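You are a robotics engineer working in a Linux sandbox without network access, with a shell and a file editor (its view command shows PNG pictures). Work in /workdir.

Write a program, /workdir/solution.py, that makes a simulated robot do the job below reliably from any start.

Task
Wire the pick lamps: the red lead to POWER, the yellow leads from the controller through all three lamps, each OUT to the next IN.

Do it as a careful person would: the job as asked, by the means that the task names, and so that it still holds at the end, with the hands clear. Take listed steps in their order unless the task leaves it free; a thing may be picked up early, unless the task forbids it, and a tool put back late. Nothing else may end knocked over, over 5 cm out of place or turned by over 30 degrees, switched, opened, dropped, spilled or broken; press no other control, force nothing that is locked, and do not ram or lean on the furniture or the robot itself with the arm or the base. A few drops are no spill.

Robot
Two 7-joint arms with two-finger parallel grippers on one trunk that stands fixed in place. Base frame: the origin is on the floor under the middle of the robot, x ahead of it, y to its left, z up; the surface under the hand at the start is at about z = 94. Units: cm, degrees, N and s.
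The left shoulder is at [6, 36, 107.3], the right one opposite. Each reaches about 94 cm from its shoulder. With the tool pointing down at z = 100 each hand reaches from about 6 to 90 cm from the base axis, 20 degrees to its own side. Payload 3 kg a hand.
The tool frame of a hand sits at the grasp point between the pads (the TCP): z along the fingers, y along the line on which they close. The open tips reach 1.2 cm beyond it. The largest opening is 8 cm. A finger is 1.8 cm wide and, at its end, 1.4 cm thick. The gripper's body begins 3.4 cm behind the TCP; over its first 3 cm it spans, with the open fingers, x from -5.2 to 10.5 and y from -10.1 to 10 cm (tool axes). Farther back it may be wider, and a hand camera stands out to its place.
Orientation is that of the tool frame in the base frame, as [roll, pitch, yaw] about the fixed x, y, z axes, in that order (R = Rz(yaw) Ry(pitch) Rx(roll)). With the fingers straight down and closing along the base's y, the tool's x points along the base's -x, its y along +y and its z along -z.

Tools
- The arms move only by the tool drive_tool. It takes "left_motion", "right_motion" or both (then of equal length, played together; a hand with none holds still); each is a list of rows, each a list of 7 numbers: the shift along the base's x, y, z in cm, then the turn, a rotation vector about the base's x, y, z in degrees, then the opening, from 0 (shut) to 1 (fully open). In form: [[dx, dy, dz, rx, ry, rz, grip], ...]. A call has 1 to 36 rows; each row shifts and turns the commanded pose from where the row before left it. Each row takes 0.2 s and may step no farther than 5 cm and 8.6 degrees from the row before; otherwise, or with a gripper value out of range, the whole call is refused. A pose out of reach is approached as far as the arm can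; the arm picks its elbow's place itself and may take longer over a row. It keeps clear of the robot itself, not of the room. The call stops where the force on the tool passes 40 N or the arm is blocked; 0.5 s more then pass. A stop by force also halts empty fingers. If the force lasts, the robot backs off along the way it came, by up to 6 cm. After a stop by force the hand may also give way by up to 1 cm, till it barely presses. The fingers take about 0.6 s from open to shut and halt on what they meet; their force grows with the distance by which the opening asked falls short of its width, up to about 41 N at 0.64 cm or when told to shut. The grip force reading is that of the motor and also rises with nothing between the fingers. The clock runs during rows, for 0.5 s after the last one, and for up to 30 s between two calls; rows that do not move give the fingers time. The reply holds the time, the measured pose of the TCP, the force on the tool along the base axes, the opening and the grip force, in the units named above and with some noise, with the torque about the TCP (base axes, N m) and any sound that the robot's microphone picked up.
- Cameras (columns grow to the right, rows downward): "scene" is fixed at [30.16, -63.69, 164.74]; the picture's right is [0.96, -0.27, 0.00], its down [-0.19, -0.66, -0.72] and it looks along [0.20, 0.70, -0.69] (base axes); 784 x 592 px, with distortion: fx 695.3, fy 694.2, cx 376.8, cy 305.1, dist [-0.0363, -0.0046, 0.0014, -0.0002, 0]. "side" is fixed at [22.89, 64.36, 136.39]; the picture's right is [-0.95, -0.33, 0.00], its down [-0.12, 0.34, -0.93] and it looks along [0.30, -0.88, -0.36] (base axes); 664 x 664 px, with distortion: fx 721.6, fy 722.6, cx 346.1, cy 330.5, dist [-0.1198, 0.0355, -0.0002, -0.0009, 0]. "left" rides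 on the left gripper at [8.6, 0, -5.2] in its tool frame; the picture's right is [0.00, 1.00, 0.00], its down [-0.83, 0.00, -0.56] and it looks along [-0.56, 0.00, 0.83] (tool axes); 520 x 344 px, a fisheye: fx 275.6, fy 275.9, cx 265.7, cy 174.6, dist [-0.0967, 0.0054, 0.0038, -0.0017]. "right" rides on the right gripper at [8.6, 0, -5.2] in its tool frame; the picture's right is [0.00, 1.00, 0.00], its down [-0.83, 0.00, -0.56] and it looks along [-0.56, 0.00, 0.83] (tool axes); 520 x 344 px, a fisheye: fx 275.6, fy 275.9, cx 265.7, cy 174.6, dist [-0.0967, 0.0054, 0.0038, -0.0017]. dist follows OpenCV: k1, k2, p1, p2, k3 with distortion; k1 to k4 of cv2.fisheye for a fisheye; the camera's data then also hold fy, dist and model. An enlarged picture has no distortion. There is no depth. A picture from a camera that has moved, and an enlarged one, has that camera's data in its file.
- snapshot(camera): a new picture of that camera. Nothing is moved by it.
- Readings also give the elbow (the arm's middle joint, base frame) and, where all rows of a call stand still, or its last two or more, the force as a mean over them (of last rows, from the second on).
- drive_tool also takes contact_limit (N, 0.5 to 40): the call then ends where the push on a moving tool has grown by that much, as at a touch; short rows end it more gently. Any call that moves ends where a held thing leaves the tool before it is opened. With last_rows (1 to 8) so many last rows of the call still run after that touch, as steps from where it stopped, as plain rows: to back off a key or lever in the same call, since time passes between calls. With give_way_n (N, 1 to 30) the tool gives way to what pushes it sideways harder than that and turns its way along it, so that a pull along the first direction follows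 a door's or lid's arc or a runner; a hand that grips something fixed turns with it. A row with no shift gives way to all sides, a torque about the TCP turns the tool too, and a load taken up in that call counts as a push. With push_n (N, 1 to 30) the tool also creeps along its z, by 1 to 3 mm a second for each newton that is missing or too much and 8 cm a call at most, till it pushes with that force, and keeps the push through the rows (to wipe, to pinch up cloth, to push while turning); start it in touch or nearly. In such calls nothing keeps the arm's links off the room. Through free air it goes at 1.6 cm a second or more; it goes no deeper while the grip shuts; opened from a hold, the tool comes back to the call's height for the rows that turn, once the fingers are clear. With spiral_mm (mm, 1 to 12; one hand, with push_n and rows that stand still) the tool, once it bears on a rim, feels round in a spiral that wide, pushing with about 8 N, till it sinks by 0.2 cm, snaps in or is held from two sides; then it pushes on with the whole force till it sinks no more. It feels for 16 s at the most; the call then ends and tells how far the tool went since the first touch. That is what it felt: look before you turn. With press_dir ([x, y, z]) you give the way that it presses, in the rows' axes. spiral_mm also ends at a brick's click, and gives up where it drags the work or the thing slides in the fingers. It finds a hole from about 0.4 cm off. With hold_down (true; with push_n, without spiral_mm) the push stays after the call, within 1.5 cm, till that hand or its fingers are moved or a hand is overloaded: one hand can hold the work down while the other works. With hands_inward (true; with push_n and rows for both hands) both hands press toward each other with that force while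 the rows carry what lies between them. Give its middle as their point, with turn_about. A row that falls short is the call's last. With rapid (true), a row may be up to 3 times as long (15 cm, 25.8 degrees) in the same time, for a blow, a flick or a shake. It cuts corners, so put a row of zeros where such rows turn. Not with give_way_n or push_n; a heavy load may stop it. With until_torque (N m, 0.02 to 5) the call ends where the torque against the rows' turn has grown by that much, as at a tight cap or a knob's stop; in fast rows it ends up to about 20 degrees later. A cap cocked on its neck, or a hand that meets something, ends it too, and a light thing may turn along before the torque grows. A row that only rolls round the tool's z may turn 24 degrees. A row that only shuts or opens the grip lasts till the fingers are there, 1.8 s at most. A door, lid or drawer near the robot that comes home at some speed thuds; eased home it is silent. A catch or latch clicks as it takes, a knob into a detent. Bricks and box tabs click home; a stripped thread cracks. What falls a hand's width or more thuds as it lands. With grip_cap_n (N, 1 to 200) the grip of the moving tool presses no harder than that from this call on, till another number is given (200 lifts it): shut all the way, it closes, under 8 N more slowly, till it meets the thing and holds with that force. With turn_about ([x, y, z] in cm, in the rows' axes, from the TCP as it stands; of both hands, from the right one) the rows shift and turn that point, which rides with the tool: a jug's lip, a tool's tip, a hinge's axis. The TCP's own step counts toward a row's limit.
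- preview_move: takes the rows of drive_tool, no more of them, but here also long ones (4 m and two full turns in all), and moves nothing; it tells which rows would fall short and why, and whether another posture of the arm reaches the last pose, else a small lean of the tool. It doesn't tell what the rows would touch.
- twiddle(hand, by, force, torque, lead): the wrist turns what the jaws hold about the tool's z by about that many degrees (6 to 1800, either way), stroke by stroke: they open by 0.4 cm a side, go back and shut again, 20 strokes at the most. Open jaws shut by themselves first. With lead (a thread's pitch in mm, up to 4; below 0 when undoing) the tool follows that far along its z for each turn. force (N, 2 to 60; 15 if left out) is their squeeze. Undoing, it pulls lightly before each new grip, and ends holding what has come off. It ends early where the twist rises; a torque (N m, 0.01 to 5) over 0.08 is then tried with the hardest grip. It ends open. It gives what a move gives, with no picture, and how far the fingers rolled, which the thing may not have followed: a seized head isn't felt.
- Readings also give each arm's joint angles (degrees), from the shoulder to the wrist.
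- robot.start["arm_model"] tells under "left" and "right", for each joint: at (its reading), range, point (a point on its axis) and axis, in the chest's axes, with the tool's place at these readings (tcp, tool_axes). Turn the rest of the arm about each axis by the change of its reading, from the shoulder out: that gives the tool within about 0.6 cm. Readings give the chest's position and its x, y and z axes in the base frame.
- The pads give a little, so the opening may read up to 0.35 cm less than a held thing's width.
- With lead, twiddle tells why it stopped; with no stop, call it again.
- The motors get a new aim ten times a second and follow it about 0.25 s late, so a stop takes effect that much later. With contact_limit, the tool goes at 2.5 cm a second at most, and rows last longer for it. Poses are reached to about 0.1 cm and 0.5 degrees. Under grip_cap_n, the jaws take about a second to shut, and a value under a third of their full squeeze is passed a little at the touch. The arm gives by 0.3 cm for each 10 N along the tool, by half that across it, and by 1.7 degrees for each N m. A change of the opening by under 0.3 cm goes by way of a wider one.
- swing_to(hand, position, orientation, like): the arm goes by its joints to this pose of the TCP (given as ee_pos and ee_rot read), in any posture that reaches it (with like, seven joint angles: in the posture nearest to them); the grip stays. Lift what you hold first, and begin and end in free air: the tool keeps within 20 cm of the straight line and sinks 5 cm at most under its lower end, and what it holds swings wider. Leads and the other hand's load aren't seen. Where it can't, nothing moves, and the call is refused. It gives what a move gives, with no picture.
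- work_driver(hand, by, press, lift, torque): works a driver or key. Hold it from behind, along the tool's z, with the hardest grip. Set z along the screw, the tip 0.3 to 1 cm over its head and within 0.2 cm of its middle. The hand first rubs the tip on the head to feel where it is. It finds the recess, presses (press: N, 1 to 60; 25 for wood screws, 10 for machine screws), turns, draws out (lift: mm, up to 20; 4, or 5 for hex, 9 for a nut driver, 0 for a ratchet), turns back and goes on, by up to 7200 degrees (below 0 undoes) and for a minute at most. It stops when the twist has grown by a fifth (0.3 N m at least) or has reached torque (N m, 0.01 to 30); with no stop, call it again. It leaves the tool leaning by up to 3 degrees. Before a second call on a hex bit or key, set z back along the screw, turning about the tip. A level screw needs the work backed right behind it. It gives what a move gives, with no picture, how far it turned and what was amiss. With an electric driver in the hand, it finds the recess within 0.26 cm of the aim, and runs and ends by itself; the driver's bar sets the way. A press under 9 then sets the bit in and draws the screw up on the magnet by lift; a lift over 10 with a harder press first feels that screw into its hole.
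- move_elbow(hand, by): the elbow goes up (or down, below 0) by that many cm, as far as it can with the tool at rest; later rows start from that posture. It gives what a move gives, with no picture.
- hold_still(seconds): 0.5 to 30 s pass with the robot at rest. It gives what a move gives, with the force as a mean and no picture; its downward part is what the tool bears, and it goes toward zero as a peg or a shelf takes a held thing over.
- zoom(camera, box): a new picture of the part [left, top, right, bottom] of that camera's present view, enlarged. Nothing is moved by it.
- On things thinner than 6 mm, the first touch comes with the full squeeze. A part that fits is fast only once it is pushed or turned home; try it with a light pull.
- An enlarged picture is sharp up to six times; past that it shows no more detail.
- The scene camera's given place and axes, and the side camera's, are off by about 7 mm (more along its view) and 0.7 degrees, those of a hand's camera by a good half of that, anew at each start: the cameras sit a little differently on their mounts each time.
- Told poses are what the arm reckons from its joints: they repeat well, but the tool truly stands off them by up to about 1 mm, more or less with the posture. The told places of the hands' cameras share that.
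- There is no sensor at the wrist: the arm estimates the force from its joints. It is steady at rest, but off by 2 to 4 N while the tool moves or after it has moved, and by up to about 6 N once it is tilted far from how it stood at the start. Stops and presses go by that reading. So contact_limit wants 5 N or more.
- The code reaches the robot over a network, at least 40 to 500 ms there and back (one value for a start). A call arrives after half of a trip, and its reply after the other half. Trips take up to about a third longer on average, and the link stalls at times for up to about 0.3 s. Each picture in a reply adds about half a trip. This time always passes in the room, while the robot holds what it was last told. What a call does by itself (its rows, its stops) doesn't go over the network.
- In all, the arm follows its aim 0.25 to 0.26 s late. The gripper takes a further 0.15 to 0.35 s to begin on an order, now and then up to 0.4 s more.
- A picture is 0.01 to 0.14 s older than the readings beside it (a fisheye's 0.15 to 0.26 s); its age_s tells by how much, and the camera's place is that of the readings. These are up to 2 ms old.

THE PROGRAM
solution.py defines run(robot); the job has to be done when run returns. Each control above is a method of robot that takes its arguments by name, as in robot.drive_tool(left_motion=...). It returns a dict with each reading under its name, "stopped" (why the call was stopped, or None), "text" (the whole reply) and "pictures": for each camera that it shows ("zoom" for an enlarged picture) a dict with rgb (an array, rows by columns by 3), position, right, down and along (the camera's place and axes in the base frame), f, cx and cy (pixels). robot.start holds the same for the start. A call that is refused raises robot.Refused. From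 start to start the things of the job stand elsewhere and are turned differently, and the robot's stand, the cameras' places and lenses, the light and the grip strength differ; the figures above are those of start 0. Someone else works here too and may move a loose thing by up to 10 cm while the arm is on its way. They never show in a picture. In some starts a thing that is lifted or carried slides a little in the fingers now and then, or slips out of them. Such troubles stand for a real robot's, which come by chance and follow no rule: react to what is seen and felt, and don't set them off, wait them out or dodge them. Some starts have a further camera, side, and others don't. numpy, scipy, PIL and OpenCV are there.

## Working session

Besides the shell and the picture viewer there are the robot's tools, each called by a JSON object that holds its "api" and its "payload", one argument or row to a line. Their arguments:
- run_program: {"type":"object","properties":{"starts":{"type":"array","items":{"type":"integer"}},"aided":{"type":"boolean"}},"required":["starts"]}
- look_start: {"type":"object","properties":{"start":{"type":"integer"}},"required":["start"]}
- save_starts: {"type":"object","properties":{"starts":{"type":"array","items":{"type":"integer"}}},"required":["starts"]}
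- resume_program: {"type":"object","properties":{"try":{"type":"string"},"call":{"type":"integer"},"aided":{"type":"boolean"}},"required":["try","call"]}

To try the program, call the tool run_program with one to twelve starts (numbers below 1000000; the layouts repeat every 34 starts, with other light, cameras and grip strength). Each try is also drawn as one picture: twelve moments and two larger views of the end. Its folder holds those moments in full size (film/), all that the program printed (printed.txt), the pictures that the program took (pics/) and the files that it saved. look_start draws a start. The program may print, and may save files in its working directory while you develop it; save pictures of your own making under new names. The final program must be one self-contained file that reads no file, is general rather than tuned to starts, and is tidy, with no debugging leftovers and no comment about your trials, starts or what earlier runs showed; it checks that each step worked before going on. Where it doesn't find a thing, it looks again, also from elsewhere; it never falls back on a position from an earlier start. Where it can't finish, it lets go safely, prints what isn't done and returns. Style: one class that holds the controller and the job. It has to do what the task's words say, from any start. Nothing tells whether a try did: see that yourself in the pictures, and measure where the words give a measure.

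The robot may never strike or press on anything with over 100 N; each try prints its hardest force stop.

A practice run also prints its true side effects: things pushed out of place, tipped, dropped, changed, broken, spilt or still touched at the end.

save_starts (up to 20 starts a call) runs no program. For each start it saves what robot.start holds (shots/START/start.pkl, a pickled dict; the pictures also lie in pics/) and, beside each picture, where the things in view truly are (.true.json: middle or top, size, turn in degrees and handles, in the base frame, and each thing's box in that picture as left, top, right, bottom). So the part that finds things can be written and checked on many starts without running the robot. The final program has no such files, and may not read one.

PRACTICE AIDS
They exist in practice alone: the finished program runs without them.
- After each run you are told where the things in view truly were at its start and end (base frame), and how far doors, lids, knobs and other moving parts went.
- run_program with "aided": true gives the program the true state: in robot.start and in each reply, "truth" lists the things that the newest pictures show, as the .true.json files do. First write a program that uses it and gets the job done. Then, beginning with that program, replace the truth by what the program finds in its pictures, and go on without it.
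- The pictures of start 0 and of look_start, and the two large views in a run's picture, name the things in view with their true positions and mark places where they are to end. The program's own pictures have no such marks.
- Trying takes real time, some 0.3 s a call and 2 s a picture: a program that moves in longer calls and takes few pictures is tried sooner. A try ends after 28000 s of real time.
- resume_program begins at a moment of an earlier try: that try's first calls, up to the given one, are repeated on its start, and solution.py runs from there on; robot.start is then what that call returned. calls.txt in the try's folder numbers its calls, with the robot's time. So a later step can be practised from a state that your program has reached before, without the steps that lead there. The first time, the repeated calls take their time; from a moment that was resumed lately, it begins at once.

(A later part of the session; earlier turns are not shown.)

View /workdir/v/t2.png

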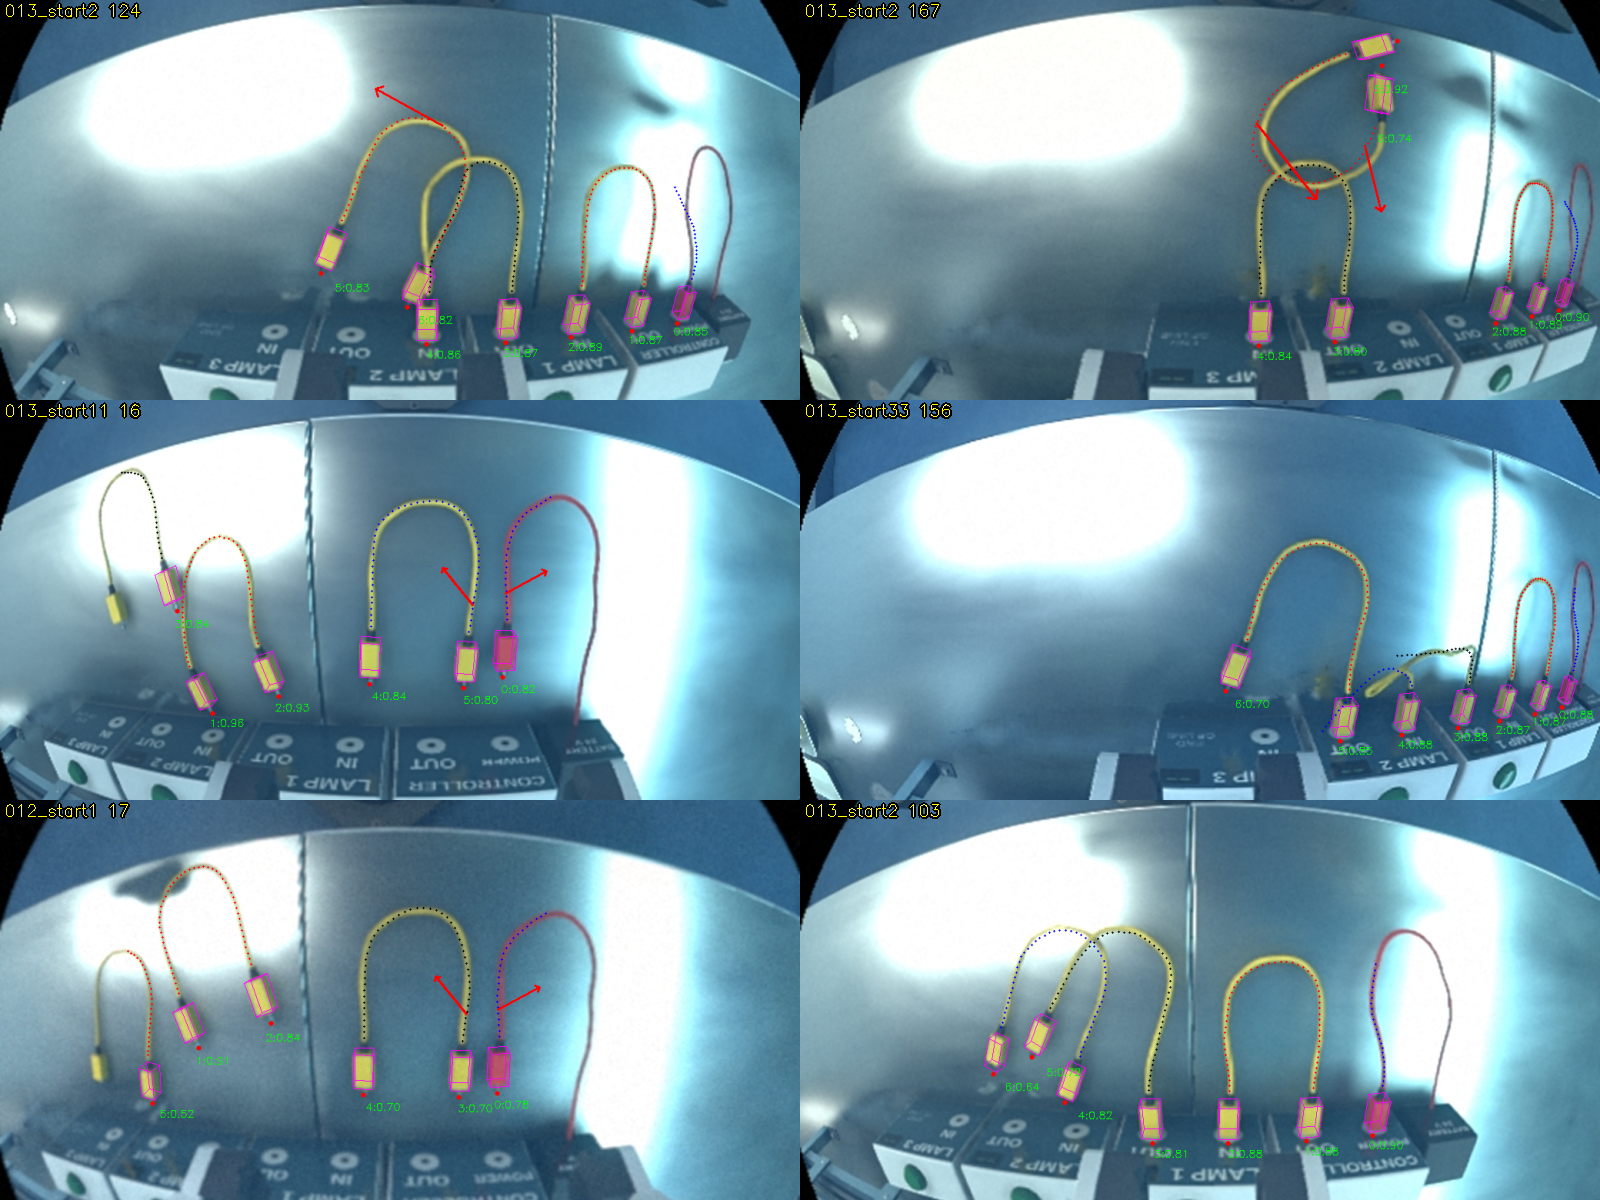

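```bash
cd /workdir && wc -l job.py && sed -n 1,420p job.py
```

```text
1159 job.py
"""Wire the pick lamps: battery to POWER, then controller -> lamp 1 -> lamp 2 -> lamp 3.

Lengths are in cm, angles in degrees, forces in N, places in the base frame.
A plug's frame has x toward its pin, y to its left and z up.
"""
import itertools
from types import SimpleNamespace

import cv2
import numpy as np
from scipy import ndimage
from scipy.optimize import least_squares
from scipy.spatial.transform import Rotation

BENCH = 94.0
UP = np.array([0.0, 0.0, 1.0])
SIDE = {"left": 1, "right": -1}

# The row of boxes, from the battery's end.
SOCKET_NAMES = ("controller POWER", "controller OUT", "lamp 1 IN", "lamp 1 OUT",
                "lamp 2 IN", "lamp 2 OUT", "lamp 3 IN")
SOCKET_STEPS = np.array([0.0, 6.4, 13.3, 19.7, 26.6, 33.0, 39.9])
SOCKET_HEIGHT = 3.6
BOX_HEIGHT = 10.5
RING_RADIUS = 1.2
HOLE_RADIUS = 0.32
LINKS = (("red", (0,)), ("yellow", (1, 2)), ("yellow", (3, 4)), ("yellow", (5, 6)))

# A plug: a body with rounded edges, a pin ahead of it and a boot behind it.
BODY = np.array([1.5, 0.8, 0.8])
ROUNDING = 0.22
PIN = 1.0
BOOT = 1.0
BOOT_RADIUS = 0.46
CORE = np.array(list(itertools.product((-1, 1), repeat=3))) * (BODY - ROUNDING)
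CABLE_LENGTH = 25.5
CABLE_RADIUS = 0.22
CABLE_SLOPE = 0.17

# The hold: fingers leaning toward the box, so that the hand clears both box and bench.
TILT = 26.0
HOLD_BACK = 0.85
HOLD_HIGH = 1.05
TUG_TILT = 12.0
OPEN = 2.8
FINGER = 1.4
PAD = 0.9
# Solid parts of the hand as (low corner, high corner) in tool axes.
HAND_BODY = ((-2.0, -10.2, -10.5), (2.0, 10.2, -3.4))
HAND_BLOCK = ((-5.2, -1.9, -8.3), (-2.9, 1.9, -4.6))
HAND_CAMERA = ((7.7, -1.3, -8.5), (10.2, 1.3, -5.1))
LENS = np.array([8.6, 0.0, -5.2])

FULL_OPENING = 8.0
MOST_ROWS = 36
TRAVEL_HEIGHT = 120.0
HOVER = 6.5
JAWS_BOX = [195, 204, 335, 344]

# Where the hand stands to see the rings: back from the face, aside, above the bench, tilt, yaw.
RING_VIEWS = ((12, 0, 9, 0, 0), (14, -5, 9, 24, 35), (14, 5, 9, 24, -35), (7, 0, 7, 24, 0))
# Where it stands to see the leads: back from the face, aside, height.
SURVEY_PLACES = ((13, 0, 120), (10, 5, 116), (15, -5, 123), (11, -9, 117), (16, 9, 125))

# A hold that costs more than this is not tried.
BLOCKED = 10.0
# How far a hand may work on the other hand's side.
CROSS_REACH = 18.0
TRIES_PER_LINK = 18
ROUNDS = 3


# ---------------------------------------------------------------- geometry

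def turn(axis, angle):
    return Rotation.from_euler(axis, angle, degrees=True).as_matrix()


def tool_axes(tilt, yaw):
    """Fingers down, leaning forward by tilt, the whole turned about the vertical by yaw."""
    return turn("z", yaw) @ turn("y", -tilt) @ np.diag([-1.0, 1.0, -1.0])


def turn_between(axes, wanted):
    return Rotation.from_matrix(wanted @ axes.T).as_rotvec(degrees=True)


def unit(vectors):
    return vectors / (np.linalg.norm(vectors, axis=-1, keepdims=True) + 1e-12)


def wrap(angle):
    return (angle + 180.0) % 360.0 - 180.0


def heading(vector):
    return float(np.degrees(np.arctan2(vector[1], vector[0])))


def grid(xs, ys, zs):
    return np.stack(np.meshgrid(xs, ys, zs, indexing="ij"), -1)


def box_distance(points, low, high):
    """Signed distance of points from an upright box, negative inside."""
    out = np.maximum(np.asarray(low) - points, points - np.asarray(high))
    return np.linalg.norm(np.maximum(out, 0), axis=-1) + np.minimum(out.max(-1), 0)


def box_edges(low, high, count=24):
    """Points along the twelve edges of a box."""
    share = np.linspace(0, 1, count)
    edges = [np.roll(np.column_stack([share, np.full(count, a), np.full(count, b)]), k, 1)
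             for k in range(3) for a in (0, 1) for b in (0, 1)]
    return low + np.vstack(edges) * np.subtract(high, low)


HAND_EDGES = np.vstack([box_edges(*part) for part in (HAND_BODY, HAND_BLOCK, HAND_CAMERA)])


def finger_points(opening):
    """Points through both fingers, in tool axes."""
    tip = grid(np.linspace(-0.9, 0.9, 5), np.linspace(0, FINGER, 5), (1.2, 0.6, 0.0, -0.6))
    root = grid((-1.0, 0.0, 1.0), np.linspace(0, 2.6, 5), (-1.5, -2.4, -3.3))
    one = np.vstack([tip.reshape(-1, 3), root.reshape(-1, 3)]) + [0, opening / 2, 0]
    return np.vstack([one, one * [1, -1, 1]])


def plug_distance(plug, points):
    """Signed distance of points from a plug, its pin and boot included."""
    local = (points - plug.centre) @ plug.axes
    stem = np.array([BODY[0] + PIN, 0.35, 0.35])
    return np.minimum(box_distance(local, -BODY, BODY), box_distance(local, -stem, stem))


def plug_points(plug):
    """Points all through a plug, its pin and boot included."""
    body = grid(*[np.linspace(-half, half, n) for half, n in zip(BODY, (13, 5, 5))])
    stem = grid(np.linspace(-BODY[0] - BOOT, BODY[0] + PIN, 17), (-0.3, 0.3), (0.3,))
    return plug.centre + np.vstack([body.reshape(-1, 3), stem.reshape(-1, 3)]) @ plug.axes.T


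# ---------------------------------------------------------------- pictures

def make_view(picture):
    """A hand camera's picture with its grey values and how red and how yellow it is."""
    rgb = cv2.GaussianBlur(np.asarray(picture["rgb"], np.float32), (0, 0), 0.6)
    r, g, b = cv2.split(rgb)
    warm, sunny, shade = np.log((r + 15) / (g + 15)), np.log((g + 15) / (b + 15)), 1 - g / 255
    tint = {"red": warm - np.maximum(sunny, 0) + 0.15 * shade,
            "yellow": np.minimum(sunny + 0.1 * shade, 0.42 - abs(warm))}
    mask = {colour: np.clip(0.5 + (tint[colour] - 0.1) / 0.12, 0, 1) for colour in tint}
    return SimpleNamespace(
        origin=np.array(picture["position"], float),
        axes=np.array([picture["right"], picture["down"], picture["along"]], float),
        focal=np.array([picture["f"], picture.get("fy", picture["f"])]),
        centre=np.array([picture["cx"], picture["cy"]]),
        dist=picture["dist"] if picture.get("model") == "fisheye" else None,
        grey=rgb.mean(2), mask=mask, contrast={"red": r - g, "yellow": (r + g) / 2 - b})


def remounted(view, error):
    """The view with its camera shifted and turned by a mounting error, in its own axes."""
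    axes = Rotation.from_rotvec(error[3:], degrees=True).as_matrix() @ view.axes
    return SimpleNamespace(**{**vars(view), "origin": view.origin + error[:3] @ view.axes,
                              "axes": axes})


def project(view, points):
    seen = (points - view.origin) @ view.axes.T
    if view.dist is None:
        return view.centre + view.focal * seen[..., :2] / seen[..., 2:]
    radius = np.linalg.norm(seen[..., :2], axis=-1, keepdims=True) + 1e-9
    angle = np.minimum(np.arctan2(radius, seen[..., 2:]), 1.4)
    bent = angle * (1 + sum(k * angle ** (2 * n + 2) for n, k in enumerate(view.dist)))
    return view.centre + view.focal * seen[..., :2] * bent / radius


def sample(view, image, points):
    """The image's values where the points appear; NaN outside the picture."""
    pixels = project(view, points)
    return ndimage.map_coordinates(image, [pixels[..., 1], pixels[..., 0]], order=1, cval=np.nan)


def cover(view, bodies):
    """The pixels of the view that convex bodies, given by their points, would cover."""
    covered = np.zeros(view.grey.shape, np.uint8)
    for points in bodies:
        cv2.fillConvexPoly(covered, cv2.convexHull(project(view, points).round().astype(np.int32)), 1)
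    return cv2.dilate(covered, np.ones((3, 3), np.uint8))


def without_fingers(view):
    """The view with all that the fingers hide marked as unseen."""
    position, axes, opening = view.hand
    hidden = cover(view, np.split(position + finger_points(opening) @ axes.T, 2)) > 0
    for image in (view.grey, *view.mask.values()):
        image[hidden] = np.nan
    return view


def colour_in_all(views, colour, points):
    """How surely the points have this colour in every view that shows them."""
    shown = [sample(view, view.mask[colour], points) for view in views]
    return np.nan_to_num(np.fmin.reduce(shown))


def onto_plane(view, points, place, normal):
    """The points moved along their lines of sight onto a plane."""
    sight = points - view.origin
    return view.origin + sight * (((place - view.origin) @ normal) / (sight @ normal))[..., None]


# ---------------------------------------------------------------- sockets

def make_row(x, y, z, yaw):
    """The sockets' places, and the axes that a seated plug has."""
    axes = turn("z", yaw)
    return SimpleNamespace(sockets=np.array([x, y, z]) - SOCKET_STEPS[:, None] * axes[:, 1],
                           axes=axes, inward=axes[:, 0], left=axes[:, 1], yaw=yaw)


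def search_row(views):
    """The rough place of the seven white rings, or None."""
    cell = 0.25
    xs, ys = np.arange(40, 95, cell), np.arange(-70, 70, cell)
    places = grid(xs, ys, [BENCH + SOCKET_HEIGHT])
    around = np.arange(8) * np.pi / 4
    circle = np.column_stack([0 * around, np.cos(around), np.sin(around)])
    ringness = 0
    for view in views:
        light = np.log(view.grey + 8)
        step = (sample(view, light, places + 0.65 * RING_RADIUS * circle)
                - sample(view, light, places + 1.4 * RING_RADIUS * circle))
        weakest = np.sort(np.nan_to_num(step), -1)[..., :3].mean(-1)
        ringness = ringness + ndimage.maximum_filter(np.clip(weakest, 0, 0.3), 5)
    best, row = 0.1, None
    for yaw in np.arange(-30.0, 30.5):
        shifts = np.round(SOCKET_STEPS[:, None] * turn("z", yaw)[:2, 1] / cell).astype(int)
        rings = np.stack([np.roll(ringness, tuple(shift), (0, 1)) for shift in shifts])
        score = ndimage.gaussian_filter((rings.mean(0) + rings.min(0)) / 2, 1.5)
        i, j = np.unravel_index(score.argmax(), score.shape)
        if score[i, j] > best:
            best, row = score[i, j], make_row(xs[i], ys[j], BENCH + SOCKET_HEIGHT, yaw)
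    return row


def match_socket(view, row, guess, reach, search):
    """Where on the boxes' face the middle of a socket shows, comparing out to reach."""
    cell = reach / 24
    span = np.arange(-round((reach + search) / cell), round((reach + search) / cell) + 1) * cell
    patch = sample(view, view.grey, guess + grid([0], span, span)[0] @ row.axes.T)
    if np.isnan(patch).mean() > 0.4:
        return None
    patch = np.nan_to_num(patch, nan=np.nanmedian(patch)).astype(np.float32)
    radius = np.hypot(*np.mgrid[-24:25, -24:25]) * cell
    ring = ((radius > HOLE_RADIUS) & (radius < RING_RADIUS)).astype(np.float32)
    score = cv2.matchTemplate(patch, cv2.GaussianBlur(ring, (0, 0), 1.2), cv2.TM_CCOEFF_NORMED)
    i, j = np.unravel_index(score.argmax(), score.shape)
    if score[i, j] < 0.8:
        return None
    return guess + span[i + 24] * row.left + span[j + 24] * UP


def centre_circle(view, row, middle, radius, band):
    """Centre a bright or dark disc on the boxes' face by its rim; None if it is half hidden."""
    around = np.arange(48) * np.pi / 24
    spokes = np.outer(np.cos(around), row.left) + np.outer(np.sin(around), UP)
    radii = radius + np.linspace(-band, band, 45)
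    for _ in range(2):
        grey = sample(view, view.grey, middle + spokes[:, None] * radii[:, None])
        if np.isnan(grey).any(1).sum() > 12:
            return None
        inner, outer = grey[:, :6].mean(1), grey[:, -6:].mean(1)
        contrast = abs(np.nanmedian(inner - outer))
        clean = ((abs(inner - np.nanmedian(inner)) < 0.2 * contrast)
                 & (abs(outer - np.nanmedian(outer)) < 0.2 * contrast))
        if clean.sum() < 36:
            return None
        inside = (grey[clean] - outer[clean, None]) / (inner - outer)[clean, None]
        rim = 2 * band * np.clip(inside, -0.2, 1.2).mean(1)
        terms = np.column_stack([np.cos(around), np.sin(around), np.ones(48)])[clean]
        shift = np.linalg.lstsq(terms, rim, rcond=None)[0]
        middle = middle + shift[0] * row.left + shift[1] * UP
    return middle


def ring_pixels(view, row):
    """{socket: pixel} for the rings that the view shows whole."""
    pixels = {}
    for socket, guess in enumerate(row.sockets):
        middle = match_socket(view, row, guess, 1.35 * RING_RADIUS, 1.8)
        if middle is not None:
            middle = centre_circle(view, row, middle, RING_RADIUS, 0.45)
        if middle is not None:
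            pixels[socket] = project(view, middle)
    return pixels


def jaws_column(view):
    """A point midway between the fingers, and the picture's column in which that middle shows."""
    position, axes, opening = view.hand
    ys = np.arange(-7, 7, 0.02)
    light = sample(view, np.log(view.grey + 20), position + grid([0.9], ys, (0, 0.3, 0.6))[0] @ axes.T)
    slope = np.nan_to_num(ndimage.gaussian_filter1d(light.mean(1), 3, order=1))
    edges = [ys[np.argmax(side * slope * (abs(side * ys - opening / 2 - PAD) < 0.7))] for side in (1, -1)]
    return (position + axes @ [0.9, 0, 0.3],
            project(view, position + axes @ [0.9, np.mean(edges), 0.3])[0])


def adjust_row(row, sightings):
    """Fit the row and one camera's mounting error to (view, ring pixels) sightings."""
    def misses(values):
        sockets = make_row(*values[:4]).sockets
        parts = [[(values[2] - BENCH - SOCKET_HEIGHT) / 0.03], values[4:] / 0.5]
        for view, pixels in sightings:
            seen = project(remounted(view, values[4:]), sockets[list(pixels)])
            parts.append((seen - list(pixels.values())).ravel() / 0.6)
        for view, point, column in jaws:
            parts.append((project(remounted(view, values[4:]), point)[:1] - column) / 0.6)
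        return np.concatenate(parts)

    jaws = []
    fit = least_squares(misses, np.r_[row.sockets[0], row.yaw, np.zeros(6)], loss="soft_l1")
    jaws = [(view, *jaws_column(remounted(view, fit.x[4:]))) for view, _ in sightings]
    fit = least_squares(misses, fit.x, loss="soft_l1")
    return make_row(*fit.x[:4]), fit.x[4:], float(np.median(abs(fit.fun)))


# ---------------------------------------------------------------- plugs

def make_plug(colour, centre, axes):
    return SimpleNamespace(colour=colour, centre=np.array(centre, float), axes=axes,
                           support=0.0, socket=None, mate=None, cable=None)


def flat_corners(view, frame, centre, axes):
    """The body's core corners and their roundings on a plane across the line of sight."""
    seen = (centre + CORE @ axes.T - view.origin) @ frame.axes.T
    scale = frame.distance / seen[:, 2]
    return seen[:, :2] * scale[:, None], ROUNDING * scale


def outline_points(view, plug, reach):
    """The edge of the plug's colour, looked for within reach of its expected outline."""
    sight = unit(plug.centre - view.origin)
    across = unit(np.cross(view.axes[1], sight))
    frame = SimpleNamespace(axes=np.array([across, np.cross(sight, across), sight]),
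                            distance=np.linalg.norm(plug.centre - view.origin))
    corners, rounding = flat_corners(view, frame, plug.centre, plug.axes)
    hull = cv2.convexHull(corners.astype(np.float32), returnPoints=False)[:, 0]
    starts, normals = [], []
    for a, b in zip(hull, np.roll(hull, -1)):
        side = corners[b] - corners[a]
        normal = unit(np.array([side[1], -side[0]]))
        normal *= np.sign(normal @ (corners[a] - corners.mean(0)))
        count = int(np.ceil(np.linalg.norm(side) / 0.13))
        for share in (np.arange(count) + 0.5) / max(count, 1):
            radius = rounding[a] + share * (rounding[b] - rounding[a])
            starts.append(corners[a] + share * side + radius * normal)
            normals.append(normal)
    starts, normals = np.array(starts), np.array(normals)

    pixel = frame.distance / view.focal[0]
    gap = max(1.6 * pixel, 0.03)
    offsets = np.arange(-reach, reach + 1e-6, gap / 5)
    flat = starts[:, None] + normals[:, None] * offsets[:, None]

    def along(image, shift):
        return sample(view, image, plug.centre + (flat + shift * normals[:, None]) @ frame.axes[:2])

    def change(image):
        return along(image, -gap / 2) - along(image, gap / 2)

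    mask = view.mask[plug.colour]
    fall = change(view.contrast[plug.colour]) + 0.5 * abs(change(view.grey))
    shown = ~np.isnan(fall).any(1)
    fall = np.nan_to_num(fall * (along(mask, -1.3 * gap) > 0.5) * (along(mask, 1.3 * gap) < 0.7))
    steepest = fall.argmax(1)
    lines = np.arange(len(starts))
    found = shown & (fall[lines, steepest] > 12) & (abs(offsets[steepest]) < 0.95 * reach)
    return SimpleNamespace(view=view, frame=frame, points=flat[lines, steepest][found],
                           shown=int(shown.sum()), slack=max(0.5 * pixel, 0.02))


def outline_misses(edge, centre, axes):
    """How far outside the body's outline each edge point lies."""
    corners, rounding = flat_corners(edge.view, edge.frame, centre, axes)
    sides = (corners[:, None] - corners[None])[~np.eye(8, dtype=bool)]
    around = np.arange(24) * np.pi / 12
    normals = np.vstack([unit(sides[:, ::-1] * [1, -1]),
                         np.column_stack([np.cos(around), np.sin(around)])])
    extent = (normals @ corners.T + rounding).max(1)
    return (edge.points @ normals.T - extent).max(1)


def fit_plug(views, guess, spread, reaches=(0.6, 0.35, 0.25)):
    """The plug's pose that best explains its outline in all the views.

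    spread says how far it may lie from the guess: three shifts, then three turns, in its
    own axes. The result's support is the share of its outline that was really seen.
    """
    def pose(values):
        return (guess.centre + guess.axes @ values[:3],
                guess.axes @ Rotation.from_rotvec(values[3:], degrees=True).as_matrix())

    def misses(values):
        centre, axes = pose(values)
        scaled = np.concatenate([outline_misses(e, centre, axes) / e.slack for e in edges])
        softened = np.sign(scaled) * soft * np.sqrt(np.log1p((scaled / soft) ** 2))
        sunk = np.maximum(BENCH + ROUNDING - centre[2] - CORE @ axes[2], 0)
        return np.r_[0.4 * softened, values / spread, sunk / 0.08]

    values = np.zeros(6)
    plug = make_plug(guess.colour, guess.centre, guess.axes)
    for reach in reaches:
        edges = [outline_points(view, plug, reach) for view in views]
        if sum(len(edge.points) for edge in edges) < 12:
            return plug
        soft = max(1.0, (reach - 0.2) / 2 / edges[0].slack)
```

```bash
cd /workdir && sed -n 420,860p job.py
```

```text
        soft = max(1.0, (reach - 0.2) / 2 / edges[0].slack)
        values = least_squares(misses, values, x_scale=spread, max_nfev=15).x
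        plug = make_plug(guess.colour, *pose(values))
    good = sum((abs(outline_misses(e, plug.centre, plug.axes)) < 2.5 * e.slack).sum() for e in edges)
    inside = grid(np.linspace(-1.1, 1.1, 7), (-0.45, 0.45), (0.3,)) @ plug.axes.T + plug.centre
    if colour_in_all(views, plug.colour, inside).mean() > 0.7:
        plug.support = float(good / max(sum(edge.shown for edge in edges), 1))
    return plug


def seated_plugs(views, row):
    """The plugs that stick in sockets, with how far each stands out from the face."""
    plugs = []
    for (socket, place), colour in itertools.product(enumerate(row.sockets), ("red", "yellow")):
        guess = make_plug(colour, place - (BODY[0] + 0.2) * row.inward, row.axes)
        if colour_in_all(views, colour, guess.centre + 0.5 * CORE @ row.axes.T).mean() < 0.6:
            continue
        plug = fit_plug(views, guess, (1.0, 0.15, 0.04, 2.0, 2.0, 3.0))
        plug.gap = float((place - plug.centre) @ row.inward - BODY[0])
        if plug.support > 0.45 and plug.gap < PIN:
            plug.socket = socket
            plugs.append(plug)
    return plugs


def is_new_plug(views, row, plug, known):
    """Whether a fit lies before the boxes and is more than a known plug, seen at a wrong depth."""
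    core = plug.centre + 0.7 * CORE @ plug.axes.T
    if ((core - row.sockets[0]) @ row.inward).max() > 0:
        return False
    if any(plug_distance(other, core).min() < 0 for other in known):
        return False
    bodies = [other.centre + np.sign(CORE) * BODY @ other.axes.T for other in known]
    unexplained = [view.mask[plug.colour] * (1 - cover(view, bodies)) for view in views]
    return max(np.nan_to_num(sample(view, image, core)).mean()
               for view, image in zip(views, unexplained)) > 0.65


def loose_plugs(views, row, colour, known):
    """The plugs of one colour that lie before the row; which end is the pin is still open."""
    cell = 0.2
    middle = np.mean([view.origin for view in views], axis=0)
    xs = np.arange(middle[0] - 18, row.sockets[:, 0].max() - BODY[1], cell)
    ys = np.arange(middle[1] - 32, middle[1] + 32, cell)
    heights, yaws = BENCH + BODY[2] + np.array([0.0, 0.7, 1.4, 2.1]), np.arange(-90, 90, 10)
    layers = colour_in_all(views, colour, grid(xs, ys, heights)).astype(np.float32)
    window = grid(*2 * [np.arange(-12, 13) * cell], [0])[:, :, 0]
    scores = []
    for yaw in yaws:
        depth = box_distance((window @ turn("z", yaw))[..., :2], -BODY[:2], BODY[:2])
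        body, border = depth < -0.1, (depth > 0.25) & (depth < 0.65)
        kernel = body / body.sum() - 0.4 * border / border.sum()
        scores.append(cv2.filter2D(layers, -1, kernel.astype(np.float32)))
    scores = np.stack(scores, -1) - 0.08 * (heights - heights[0])[:, None]
    best = scores.max((2, 3))
    peaks = np.argwhere((best == ndimage.maximum_filter(best, 7)) & (best > 0.62))
    fits = []
    for i, j in sorted(peaks, key=lambda peak: -best[tuple(peak)])[:14]:
        level, way = np.unravel_index(scores[i, j].argmax(), scores.shape[2:])
        guess = make_plug(colour, (xs[i], ys[j], heights[level]), turn("z", yaws[way]))
        if all(plug_distance(other, guess.centre) > 0 for other in known):
            fits.append(fit_plug(views, guess, (1.0, 1.0, 0.3, 4.0, 4.0, 20.0)))
    plugs = []
    for plug in sorted(fits, key=lambda fit: -fit.support):
        if plug.support > 0.45 and is_new_plug(views, row, plug, known + plugs):
            plugs.append(plug)
    return plugs


def fit_held_plug(view, expected):
    """The plug between the jaws, seen from behind, wherever it has slid; None if not found."""
    around = np.radians(np.arange(-10, 191, 20))
    arc = np.column_stack([0 * around, np.cos(around), np.sin(around)])

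    def boot_shows(plug):
        rear = plug.centre - BODY[0] * plug.axes[:, 0]
        inner, outer = (colour_in_all([view], plug.colour, rear + radius * arc @ plug.axes.T).mean()
                        for radius in (BOOT_RADIUS - 0.08, BOOT_RADIUS + 0.1))
        return outer - inner

    best, best_score = None, 0.0
    for pitch, rise in itertools.product((0, -9, 9, -20, 20), (0, -0.4, 0.3, -0.8)):
        guess = make_plug(expected.colour, expected.centre + rise * expected.axes[:, 2],
                          expected.axes @ turn("y", pitch))
        plug = fit_plug([view], guess, (0.8, 0.3, 0.8, 1.0, 20.0, 1.5), (0.4, 0.25, 0.12))
        plug.boot = boot_shows(plug)
        if plug.support > 0.4 and plug.boot > 0.5 and plug.support + plug.boot > best_score + 0.05:
            best, best_score = plug, plug.support + plug.boot
    return best


# ---------------------------------------------------------------- cables

def cable_ends(plug):
    """The ends of a plug at which its cable may be."""
    return (-1, 1) if plug.socket is None else (-1,)


def cable_end(view, plug, end):
    """Where and which way a cable would leave that end (+1 or -1), as seen on the bench."""
    points = plug.centre + np.outer([BODY[0] + BOOT + 0.2, 4.0], end * plug.axes[:, 0])
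    near, far = onto_plane(view, points, (BENCH + CABLE_RADIUS) * UP, UP)
    return near, heading(far - near)


def follow_cable(view, colour, start, way, length):
    """Smooth paths along the colour. Yields for each half centimetre the cheapest ones:
    (length so far, costs, headings, paths)."""
    stride = 0.5
    bends = np.array([0, 4, -4, 9, -9, 16, -16, 25, -25, 36, -36], float)
    width = 0.13 * view.focal[0] / (view.origin[2] - BENCH)
    ridge = np.clip(cv2.GaussianBlur(view.mask[colour], (0, 0), width) / 0.6, 0, 1)
    ridge = np.maximum(ridge, 0.4 * (view.grey > 235))
    aside = turn("z", way)[:, 1]
    shifts, swings = grid((-0.2, 0, 0.2), (-10, 0, 10), [0]).reshape(-1, 3).T[:2]
    paths = (start + shifts[:, None] * aside)[:, None]
    ways, costs = way + swings, swings ** 2 / 300 + shifts ** 2 * 5
    for step in range(1, int(length / stride) + 1):
        parent = np.repeat(np.arange(len(ways)), len(bends))
        bend = np.tile(bends, len(ways))
        ways = ways[parent] + bend
        ahead = np.column_stack([np.cos(np.radians(ways)), np.sin(np.radians(ways)), 0 * ways])
        places = paths[parent, -1] + stride * ahead
        missing = 1 - np.nan_to_num(sample(view, ridge, places), nan=0.6)
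        costs = costs[parent] + 1.5 * missing + bend ** 2 / 700
        order = np.argsort(costs)
        cells = np.round(np.column_stack([places[:, :2] / 0.25, ways / 10]))[order] @ [1e6, 1e3, 1]
        keep = order[np.sort(np.unique(cells, return_index=True)[1])][:700]
        paths = np.concatenate([paths[parent[keep]], places[keep, None]], axis=1)
        ways, costs = ways[keep], costs[keep]
        yield step * stride, costs, ways, paths


def cable_routes(view, plugs):
    """{(plug, end, other plug, its end): (cost, path)} for cables that could join two plugs."""
    ends = {(i, end): cable_end(view, plug, end)
            for i, plug in enumerate(plugs) for end in cable_ends(plug)}
    routes = {}
    for source, (start, way) in ends.items():
        for length, costs, ways, paths in follow_cable(view, "yellow", start, way, 1.25 * CABLE_LENGTH):
            if costs[0] > 20:
                break
            if length < 0.75 * CABLE_LENGTH:
                continue
            for target, (goal, goal_way) in ends.items():
                total = (costs + (np.linalg.norm(paths[:, -1] - goal, axis=1) / 0.35) ** 2
                         + (wrap(ways - goal_way + 180) / 20) ** 2
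                         + ((length - CABLE_LENGTH) / 1.5) ** 2)
                best = total.argmin()
                if target[0] != source[0] and total[best] < routes.get(source + target, (30,))[0]:
                    routes[source + target] = (float(total[best]), paths[best])
    return routes


def cable_in_space(view, path, first, last=None):
    """A cable that was traced as if on the bench, with its ends raised to their plugs."""
    lengths = np.r_[0, np.cumsum(np.linalg.norm(np.diff(path, axis=0), axis=1))]
    heights = np.maximum(first.centre[2] - CABLE_SLOPE * lengths, BENCH + CABLE_RADIUS)
    if last is not None:
        heights = np.maximum(last.centre[2] - CABLE_SLOPE * (lengths[-1] - lengths), heights)
    return onto_plane(view, path, heights[:, None] * UP, UP)


def point_pin_away(plug, cable_at):
    if cable_at > 0:
        plug.axes = plug.axes @ turn("z", 180)


def orient_alone(views, plug):
    """Turn a plug's frame so that its pin is at the end from which no cable leads."""
    trails = []
    for view, end in itertools.product(views, cable_ends(plug)):
        *_, (_, costs, _, paths) = follow_cable(view, plug.colour, *cable_end(view, plug, end), 12)
        trails.append((costs[0], end, cable_in_space(view, paths[0], plug)))
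    _, end, plug.cable = min(trails, key=lambda trail: trail[0])
    point_pin_away(plug, end)


def pair_plugs(views, plugs):
    """Give each yellow plug its mate and its cable, by the cheapest set of cables."""
    routes = {}
    for view in views:
        for key, (cost, path) in cable_routes(view, plugs).items():
            path = cable_in_space(view, path, plugs[key[0]], plugs[key[2]])
            for name, way in ((key, path), (key[2:] + key[:2], path[::-1])):
                routes.setdefault(name, []).append((cost, way))
    prices = {key: np.dot((sorted(cost for cost, _ in found) + [30])[:2], (0.75, 0.25))
              for key, found in routes.items()}

    def cheapest(left):
        if not left:
            return 0.0, []
        cost, keys = cheapest(left[1:])
        options = [(cost + 11, keys)]
        for key, price in prices.items():
            if key[0] == left[0] and key[2] in left[1:]:
                cost, keys = cheapest([i for i in left[1:] if i != key[2]])
                options.append((cost + price, keys + [key]))
        return min(options)

    for key in cheapest(list(range(len(plugs))))[1]:
        one, other = plugs[key[0]], plugs[key[2]]
        path = min(routes[key], key=lambda route: route[0])[1]
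        one.mate, one.cable, other.mate, other.cable = other, path, one, path[::-1]
        one.price = other.price = prices[key]
        point_pin_away(one, key[1])
        point_pin_away(other, key[3])


def find_plugs(views, row):
    """All the plugs in the views, seated or loose, with their cables."""
    plugs = seated_plugs(views, row)
    for colour in ("red", "yellow"):
        plugs += loose_plugs(views, row, colour, plugs)
    pair_plugs(views, [plug for plug in plugs if plug.colour == "yellow"])
    for plug in plugs:
        if plug.mate is None:
            orient_alone(views, plug)
    return plugs


def curl(cable):
    """How far a cable turns to the left along its way."""
    steps = np.diff(cable, axis=0)
    return wrap(np.diff(np.degrees(np.arctan2(steps[:, 1], steps[:, 0])))).sum()


# ---------------------------------------------------------------- grasps

def room_at_boxes(row, position, axes, opening):
    """How far the hand stays from the face and the top of the boxes."""
    points = position + np.vstack([HAND_EDGES, finger_points(opening)]) @ axes.T
    before = (row.sockets[0] - points) @ row.inward
    above = points[:, 2] - BENCH - BOX_HEIGHT
    return float(np.where((before > 0) & (above > 0), np.hypot(before, above),
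                          np.maximum(before, above)).min())


def tightness(margin):
    """A price for passing something this closely; it blocks a hold well before they touch."""
    return 250 * max(0.3 - margin, 0) ** 2


def hand_price(row, position, axes, plugs):
    """A price for a far-turned wrist, and for the hand's body near boxes, bench or plugs."""
    hand = position + HAND_EDGES @ axes.T
    return ((max(abs(wrap(heading(axes[:, 1]) - 90)) - 45, 0) / 15) ** 2
            + tightness(room_at_boxes(row, position, axes, OPEN) - 0.15)
            + tightness(hand[:, 2].min() - BENCH - 0.3)
            + sum(tightness(plug_distance(plug, hand).min()) for plug in plugs))


def finger_price(position, axes, opening, plugs, cables):
    """A price for the plugs and cables that the fingers would touch or enclose.

    A raised cable between the jaws is the worst: lifting it would pull its plug out.
    """
    inside = grid((-0.9, 0.9), np.linspace(-opening / 2, opening / 2, 5), (1.2, 0.0)).reshape(-1, 3)
    swept = position + np.vstack([finger_points(opening), inside]) @ axes.T + grid([0], [0], range(4))[0, 0, :, None]
    price = sum(tightness(plug_distance(plug, swept).min() - 0.1 * (plug.socket is not None))
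                for plug in plugs if np.linalg.norm(plug.centre - position) < 9)
    flat = ((cables - position) @ turn("z", heading(axes[:, 1]) - 90))[:, :2]
    half = opening / 2 + FINGER
    lying = box_distance(flat, (-0.5, -half), (1.4, half))
    raised = box_distance(flat[cables[:, 2] > BENCH + 1], (-2.2, 0.4 - half), (3.2, half - 0.4))
    return price + min(1.5 * np.maximum(0.3 - lying, 0).sum(), 6) + tightness(raised.min(initial=1))


def other_cables(plug, plugs):
    """Points along the cables of all other leads."""
    others = [other for other in plugs if other is not plug and other is not plug.mate]
    return np.vstack([np.empty((0, 3))] + [other.cable for other in others])


def plan_grasp(plug, plugs, row):
    """The hold on a plug that keeps the hand clearest of the boxes, other plugs and cables."""
    pitch = np.degrees(np.arcsin(plug.axes[2, 0]))
    tilt = TILT + np.clip(pitch, -8, 8)
    way = heading(plug.axes[:, 0])
    along = turn("z", way)[:, 0]
    others = [other for other in plugs if other is not plug]
    cables = np.vstack([plug.cable[6:], other_cables(plug, plugs)])
    options = []
    for swing, back, high in itertools.product((0, -8, 8, -16, 16, -25, 25), (0, -0.35, 0.25), (0, 0.2)):
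        axes = tool_axes(tilt, way + swing)
        middle = plug.centre - (HOLD_BACK + back) * along + (HOLD_HIGH + high) * UP
        cost = (swing / 14) ** 2 + (back / 0.3) ** 2 + 4 * high + hand_price(row, middle, axes, others)
        for opening, aside in itertools.product((OPEN, 2.2, 3.4, 4.2), (0, -0.2, 0.2, -0.45, 0.45)):
            position = middle + aside * axes[:, 1]
            margin = plug_distance(plug, position + finger_points(opening) @ axes.T).min()
            total = (cost + 0.5 * abs(opening - OPEN) + (aside / 0.4) ** 2 + tightness(margin)
                     + finger_price(position, axes, opening, others, cables))
            options.append(SimpleNamespace(cost=total, position=position, axes=axes, opening=opening,
                                           ahead=HOLD_BACK + back, below=HOLD_HIGH + high,
                                           tilt=tilt - pitch))
    return min(options, key=lambda option: option.cost)


def plan_tug(plug, plugs, row):
    """A clear hold on a plug's cable, near the plug, and a turn that points the plug at the boxes."""
    askew = wrap(heading(plug.axes[:, 0]) - row.yaw)
    foreign = other_cables(plug, plugs)
    options = []
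    for point in range(2, min(len(plug.cable) - 1, 36), 2):
        way = heading(plug.cable[point - 1] - plug.cable[point + 1])
        cables = np.vstack([plug.cable[:max(point - 8, 0)], plug.cable[point + 9:], foreign])
        for swing, opening in itertools.product((0, -20, 20, -40, 40), (2.4, 1.6)):
            yaw = (way + 90) % 180 - 90 + swing
            spin = np.clip(yaw - swing - askew, -60, 60) - yaw
            axes = tool_axes(TUG_TILT, yaw)
            position = plug.cable[point] - 1.2 * axes[:, 2]
            position[2] = max(position[2] - 0.5, BENCH + 0.1 - (finger_points(opening) @ axes[2]).min())
            cost = (0.2 * point + (swing / 20) ** 2 + 2.4 - opening + hand_price(row, position, axes, plugs)
                    + finger_price(position, axes, opening, plugs, cables))
            options.append(SimpleNamespace(cost=cost, position=position, axes=axes, opening=opening,
                                           point=point, spin=spin, turn=spin + swing))
    return min(options, key=lambda tug: (tug.cost > BLOCKED, tug.cost + ((askew + tug.turn) / 40) ** 2))


def plan_drag(plug, plugs, row, socket, tug):
    """The hand's pose at the end of a tug that leaves the plug in the open, near its socket."""
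    axes = turn("z", tug.spin) @ tug.axes
    turned = tug.position + turn("z", tug.turn) @ (plug.centre - tug.position)
    obstacles = np.vstack([other_cables(plug, plugs), row.sockets]
                          + [plug_points(other) for other in plugs if other is not plug])
    slack = CABLE_LENGTH * (1 - tug.point / len(plug.cable))
    options = []
    for length, way in itertools.product((4.0, 6.0, 8.0), range(0, 360, 20)):
        shift = length * turn("z", way)[:, 0]
        position = tug.position + shift + 0.8 * UP
        room = np.linalg.norm((obstacles - turned - shift)[:, :2], axis=1).min()
        ahead, aside, _ = (turned + shift - row.sockets[socket]) @ row.axes
        cost = (0.2 * length + max(5 - room, 0) ** 2 + ((ahead + 9) / 3) ** 2 + (aside / 6) ** 2
                + hand_price(row, position, axes, [other for other in plugs if other.socket is not None]))
        if plug.mate is not None and plug.mate.socket is not None:
            cost += max(np.linalg.norm(position - plug.mate.centre) - slack, 0) ** 2 * 10
        options.append((cost, position))
    return min(options, key=lambda option: option[0])[1], axes


# ---------------------------------------------------------------- links

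def misplaced_plug(plugs, sockets):
    """A plug in these sockets that is not home or belongs to another lead; None if there is none."""
    seated = sorted((plug for plug in plugs if plug.socket in sockets), key=lambda plug: plug.socket)
    for plug in seated:
        mate = plug.mate
        if plug.gap > 0.45 or (mate is not None and mate.socket not in (None, *sockets)):
            return plug
    if len(seated) == 2 and any(plug.mate is not None and plug.mate.socket is None for plug in seated):
        return seated[1]
    return None


def next_ends(plugs, colour, sockets):
    """The (plug, socket) pairs with which this link could go on, in the order of the wiring."""
    seated = [plug for plug in plugs if plug.socket in sockets]
    loose = [plug for plug in plugs if plug.colour == colour and plug.socket is None]
    empty = [socket for socket in sockets if socket not in [plug.socket for plug in seated]]
    if len(sockets) == 1:
        return list(zip(loose, empty))
    if seated:
        return list(zip([plug for plug in loose if plug.mate is seated[0]], empty))
    free = [plug for plug in loose if plug.mate is not None and plug.mate.socket is None]
    if not free:
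        return []
    first = max(free, key=lambda plug: (plug.centre[1] + plug.mate.centre[1], curl(plug.cable)))
    return list(zip((first, first.mate), empty))


# ---------------------------------------------------------------- the robot

class LampWiring:
    """Drives the arms, one at a time, and does the job."""

    def __init__(self, robot):
        self.robot = robot
        self.reading = robot.start
        self.opening = dict.fromkeys(SIDE, FULL_OPENING)
        self.calibration = {}
        self.hand = None
        self.row = None
        self.mount = np.zeros(6)
        self.held = None
        self.touched = False
        self.misses = 0

    # ---- controller

    def sensed(self, name):
        return np.array(self.reading[f"{self.hand}_{name}"], float)

    def heard(self, sound):
        return sound in str(self.reading.get("heard"))

    def pose(self):
        axes = Rotation.from_euler("xyz", self.sensed("ee_rot"), degrees=True).as_matrix()
        return self.sensed("ee_pos"), axes

    def drive(self, shift=(0, 0, 0), spin=(0, 0, 0), step=4.0, rest=0, **options):
        """Shift and turn the working hand in even rows. False if the call was stopped."""
        count = int(np.ceil(max(1, np.linalg.norm(shift) / step, np.linalg.norm(spin) / 7.5)))
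        count = min(count, MOST_ROWS - rest)
        grip = self.opening[self.hand] / FULL_OPENING
        row = (np.r_[shift, spin] / count).tolist() + [grip]
        rows = [row] * count + [[0.0] * 6 + [grip]] * rest
        self.reading = self.robot.drive_tool(**{f"{self.hand}_motion": rows}, **options)
        return self.reading["stopped"] is None

    def move(self, position, axes, **options):
        """Go straight to a pose. False if the hand was stopped or did not get there."""
        here, facing = self.pose()
        free = self.drive(position - here, turn_between(facing, axes), **options)
        here, facing = self.pose()
        return (free and np.linalg.norm(position - here) < 0.6
                and np.linalg.norm(turn_between(facing, axes)) < 3)

    def set_jaws(self, opening):
        self.opening[self.hand] = opening
        self.drive(rest=1)

    def look(self, box=None):
        """A new view of the working hand's camera, or of a part of its picture."""
        if box is None:
            picture = self.robot.snapshot(camera=self.hand)["pictures"][self.hand]
        else:
            picture = self.robot.zoom(camera=self.hand, box=box)["pictures"]["zoom"]
        position, axes = self.pose()
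        view = make_view({**picture, "position": position + axes @ LENS})
        view.hand = position, axes, float(self.sensed("opening"))
        return remounted(view, self.mount)

    def park(self):
        """Take the working hand up and away to its own side."""
        here, facing = self.pose()
        aside = np.array([38.0, 42.0 * SIDE[self.hand], TRAVEL_HEIGHT + 4])
        if here[2] < TRAVEL_HEIGHT - 8:
            self.move(np.r_[here[:2], TRAVEL_HEIGHT - 6], facing)
        if np.linalg.norm(aside - here) > 1:
            self.move(aside, tool_axes(0, 0))
```

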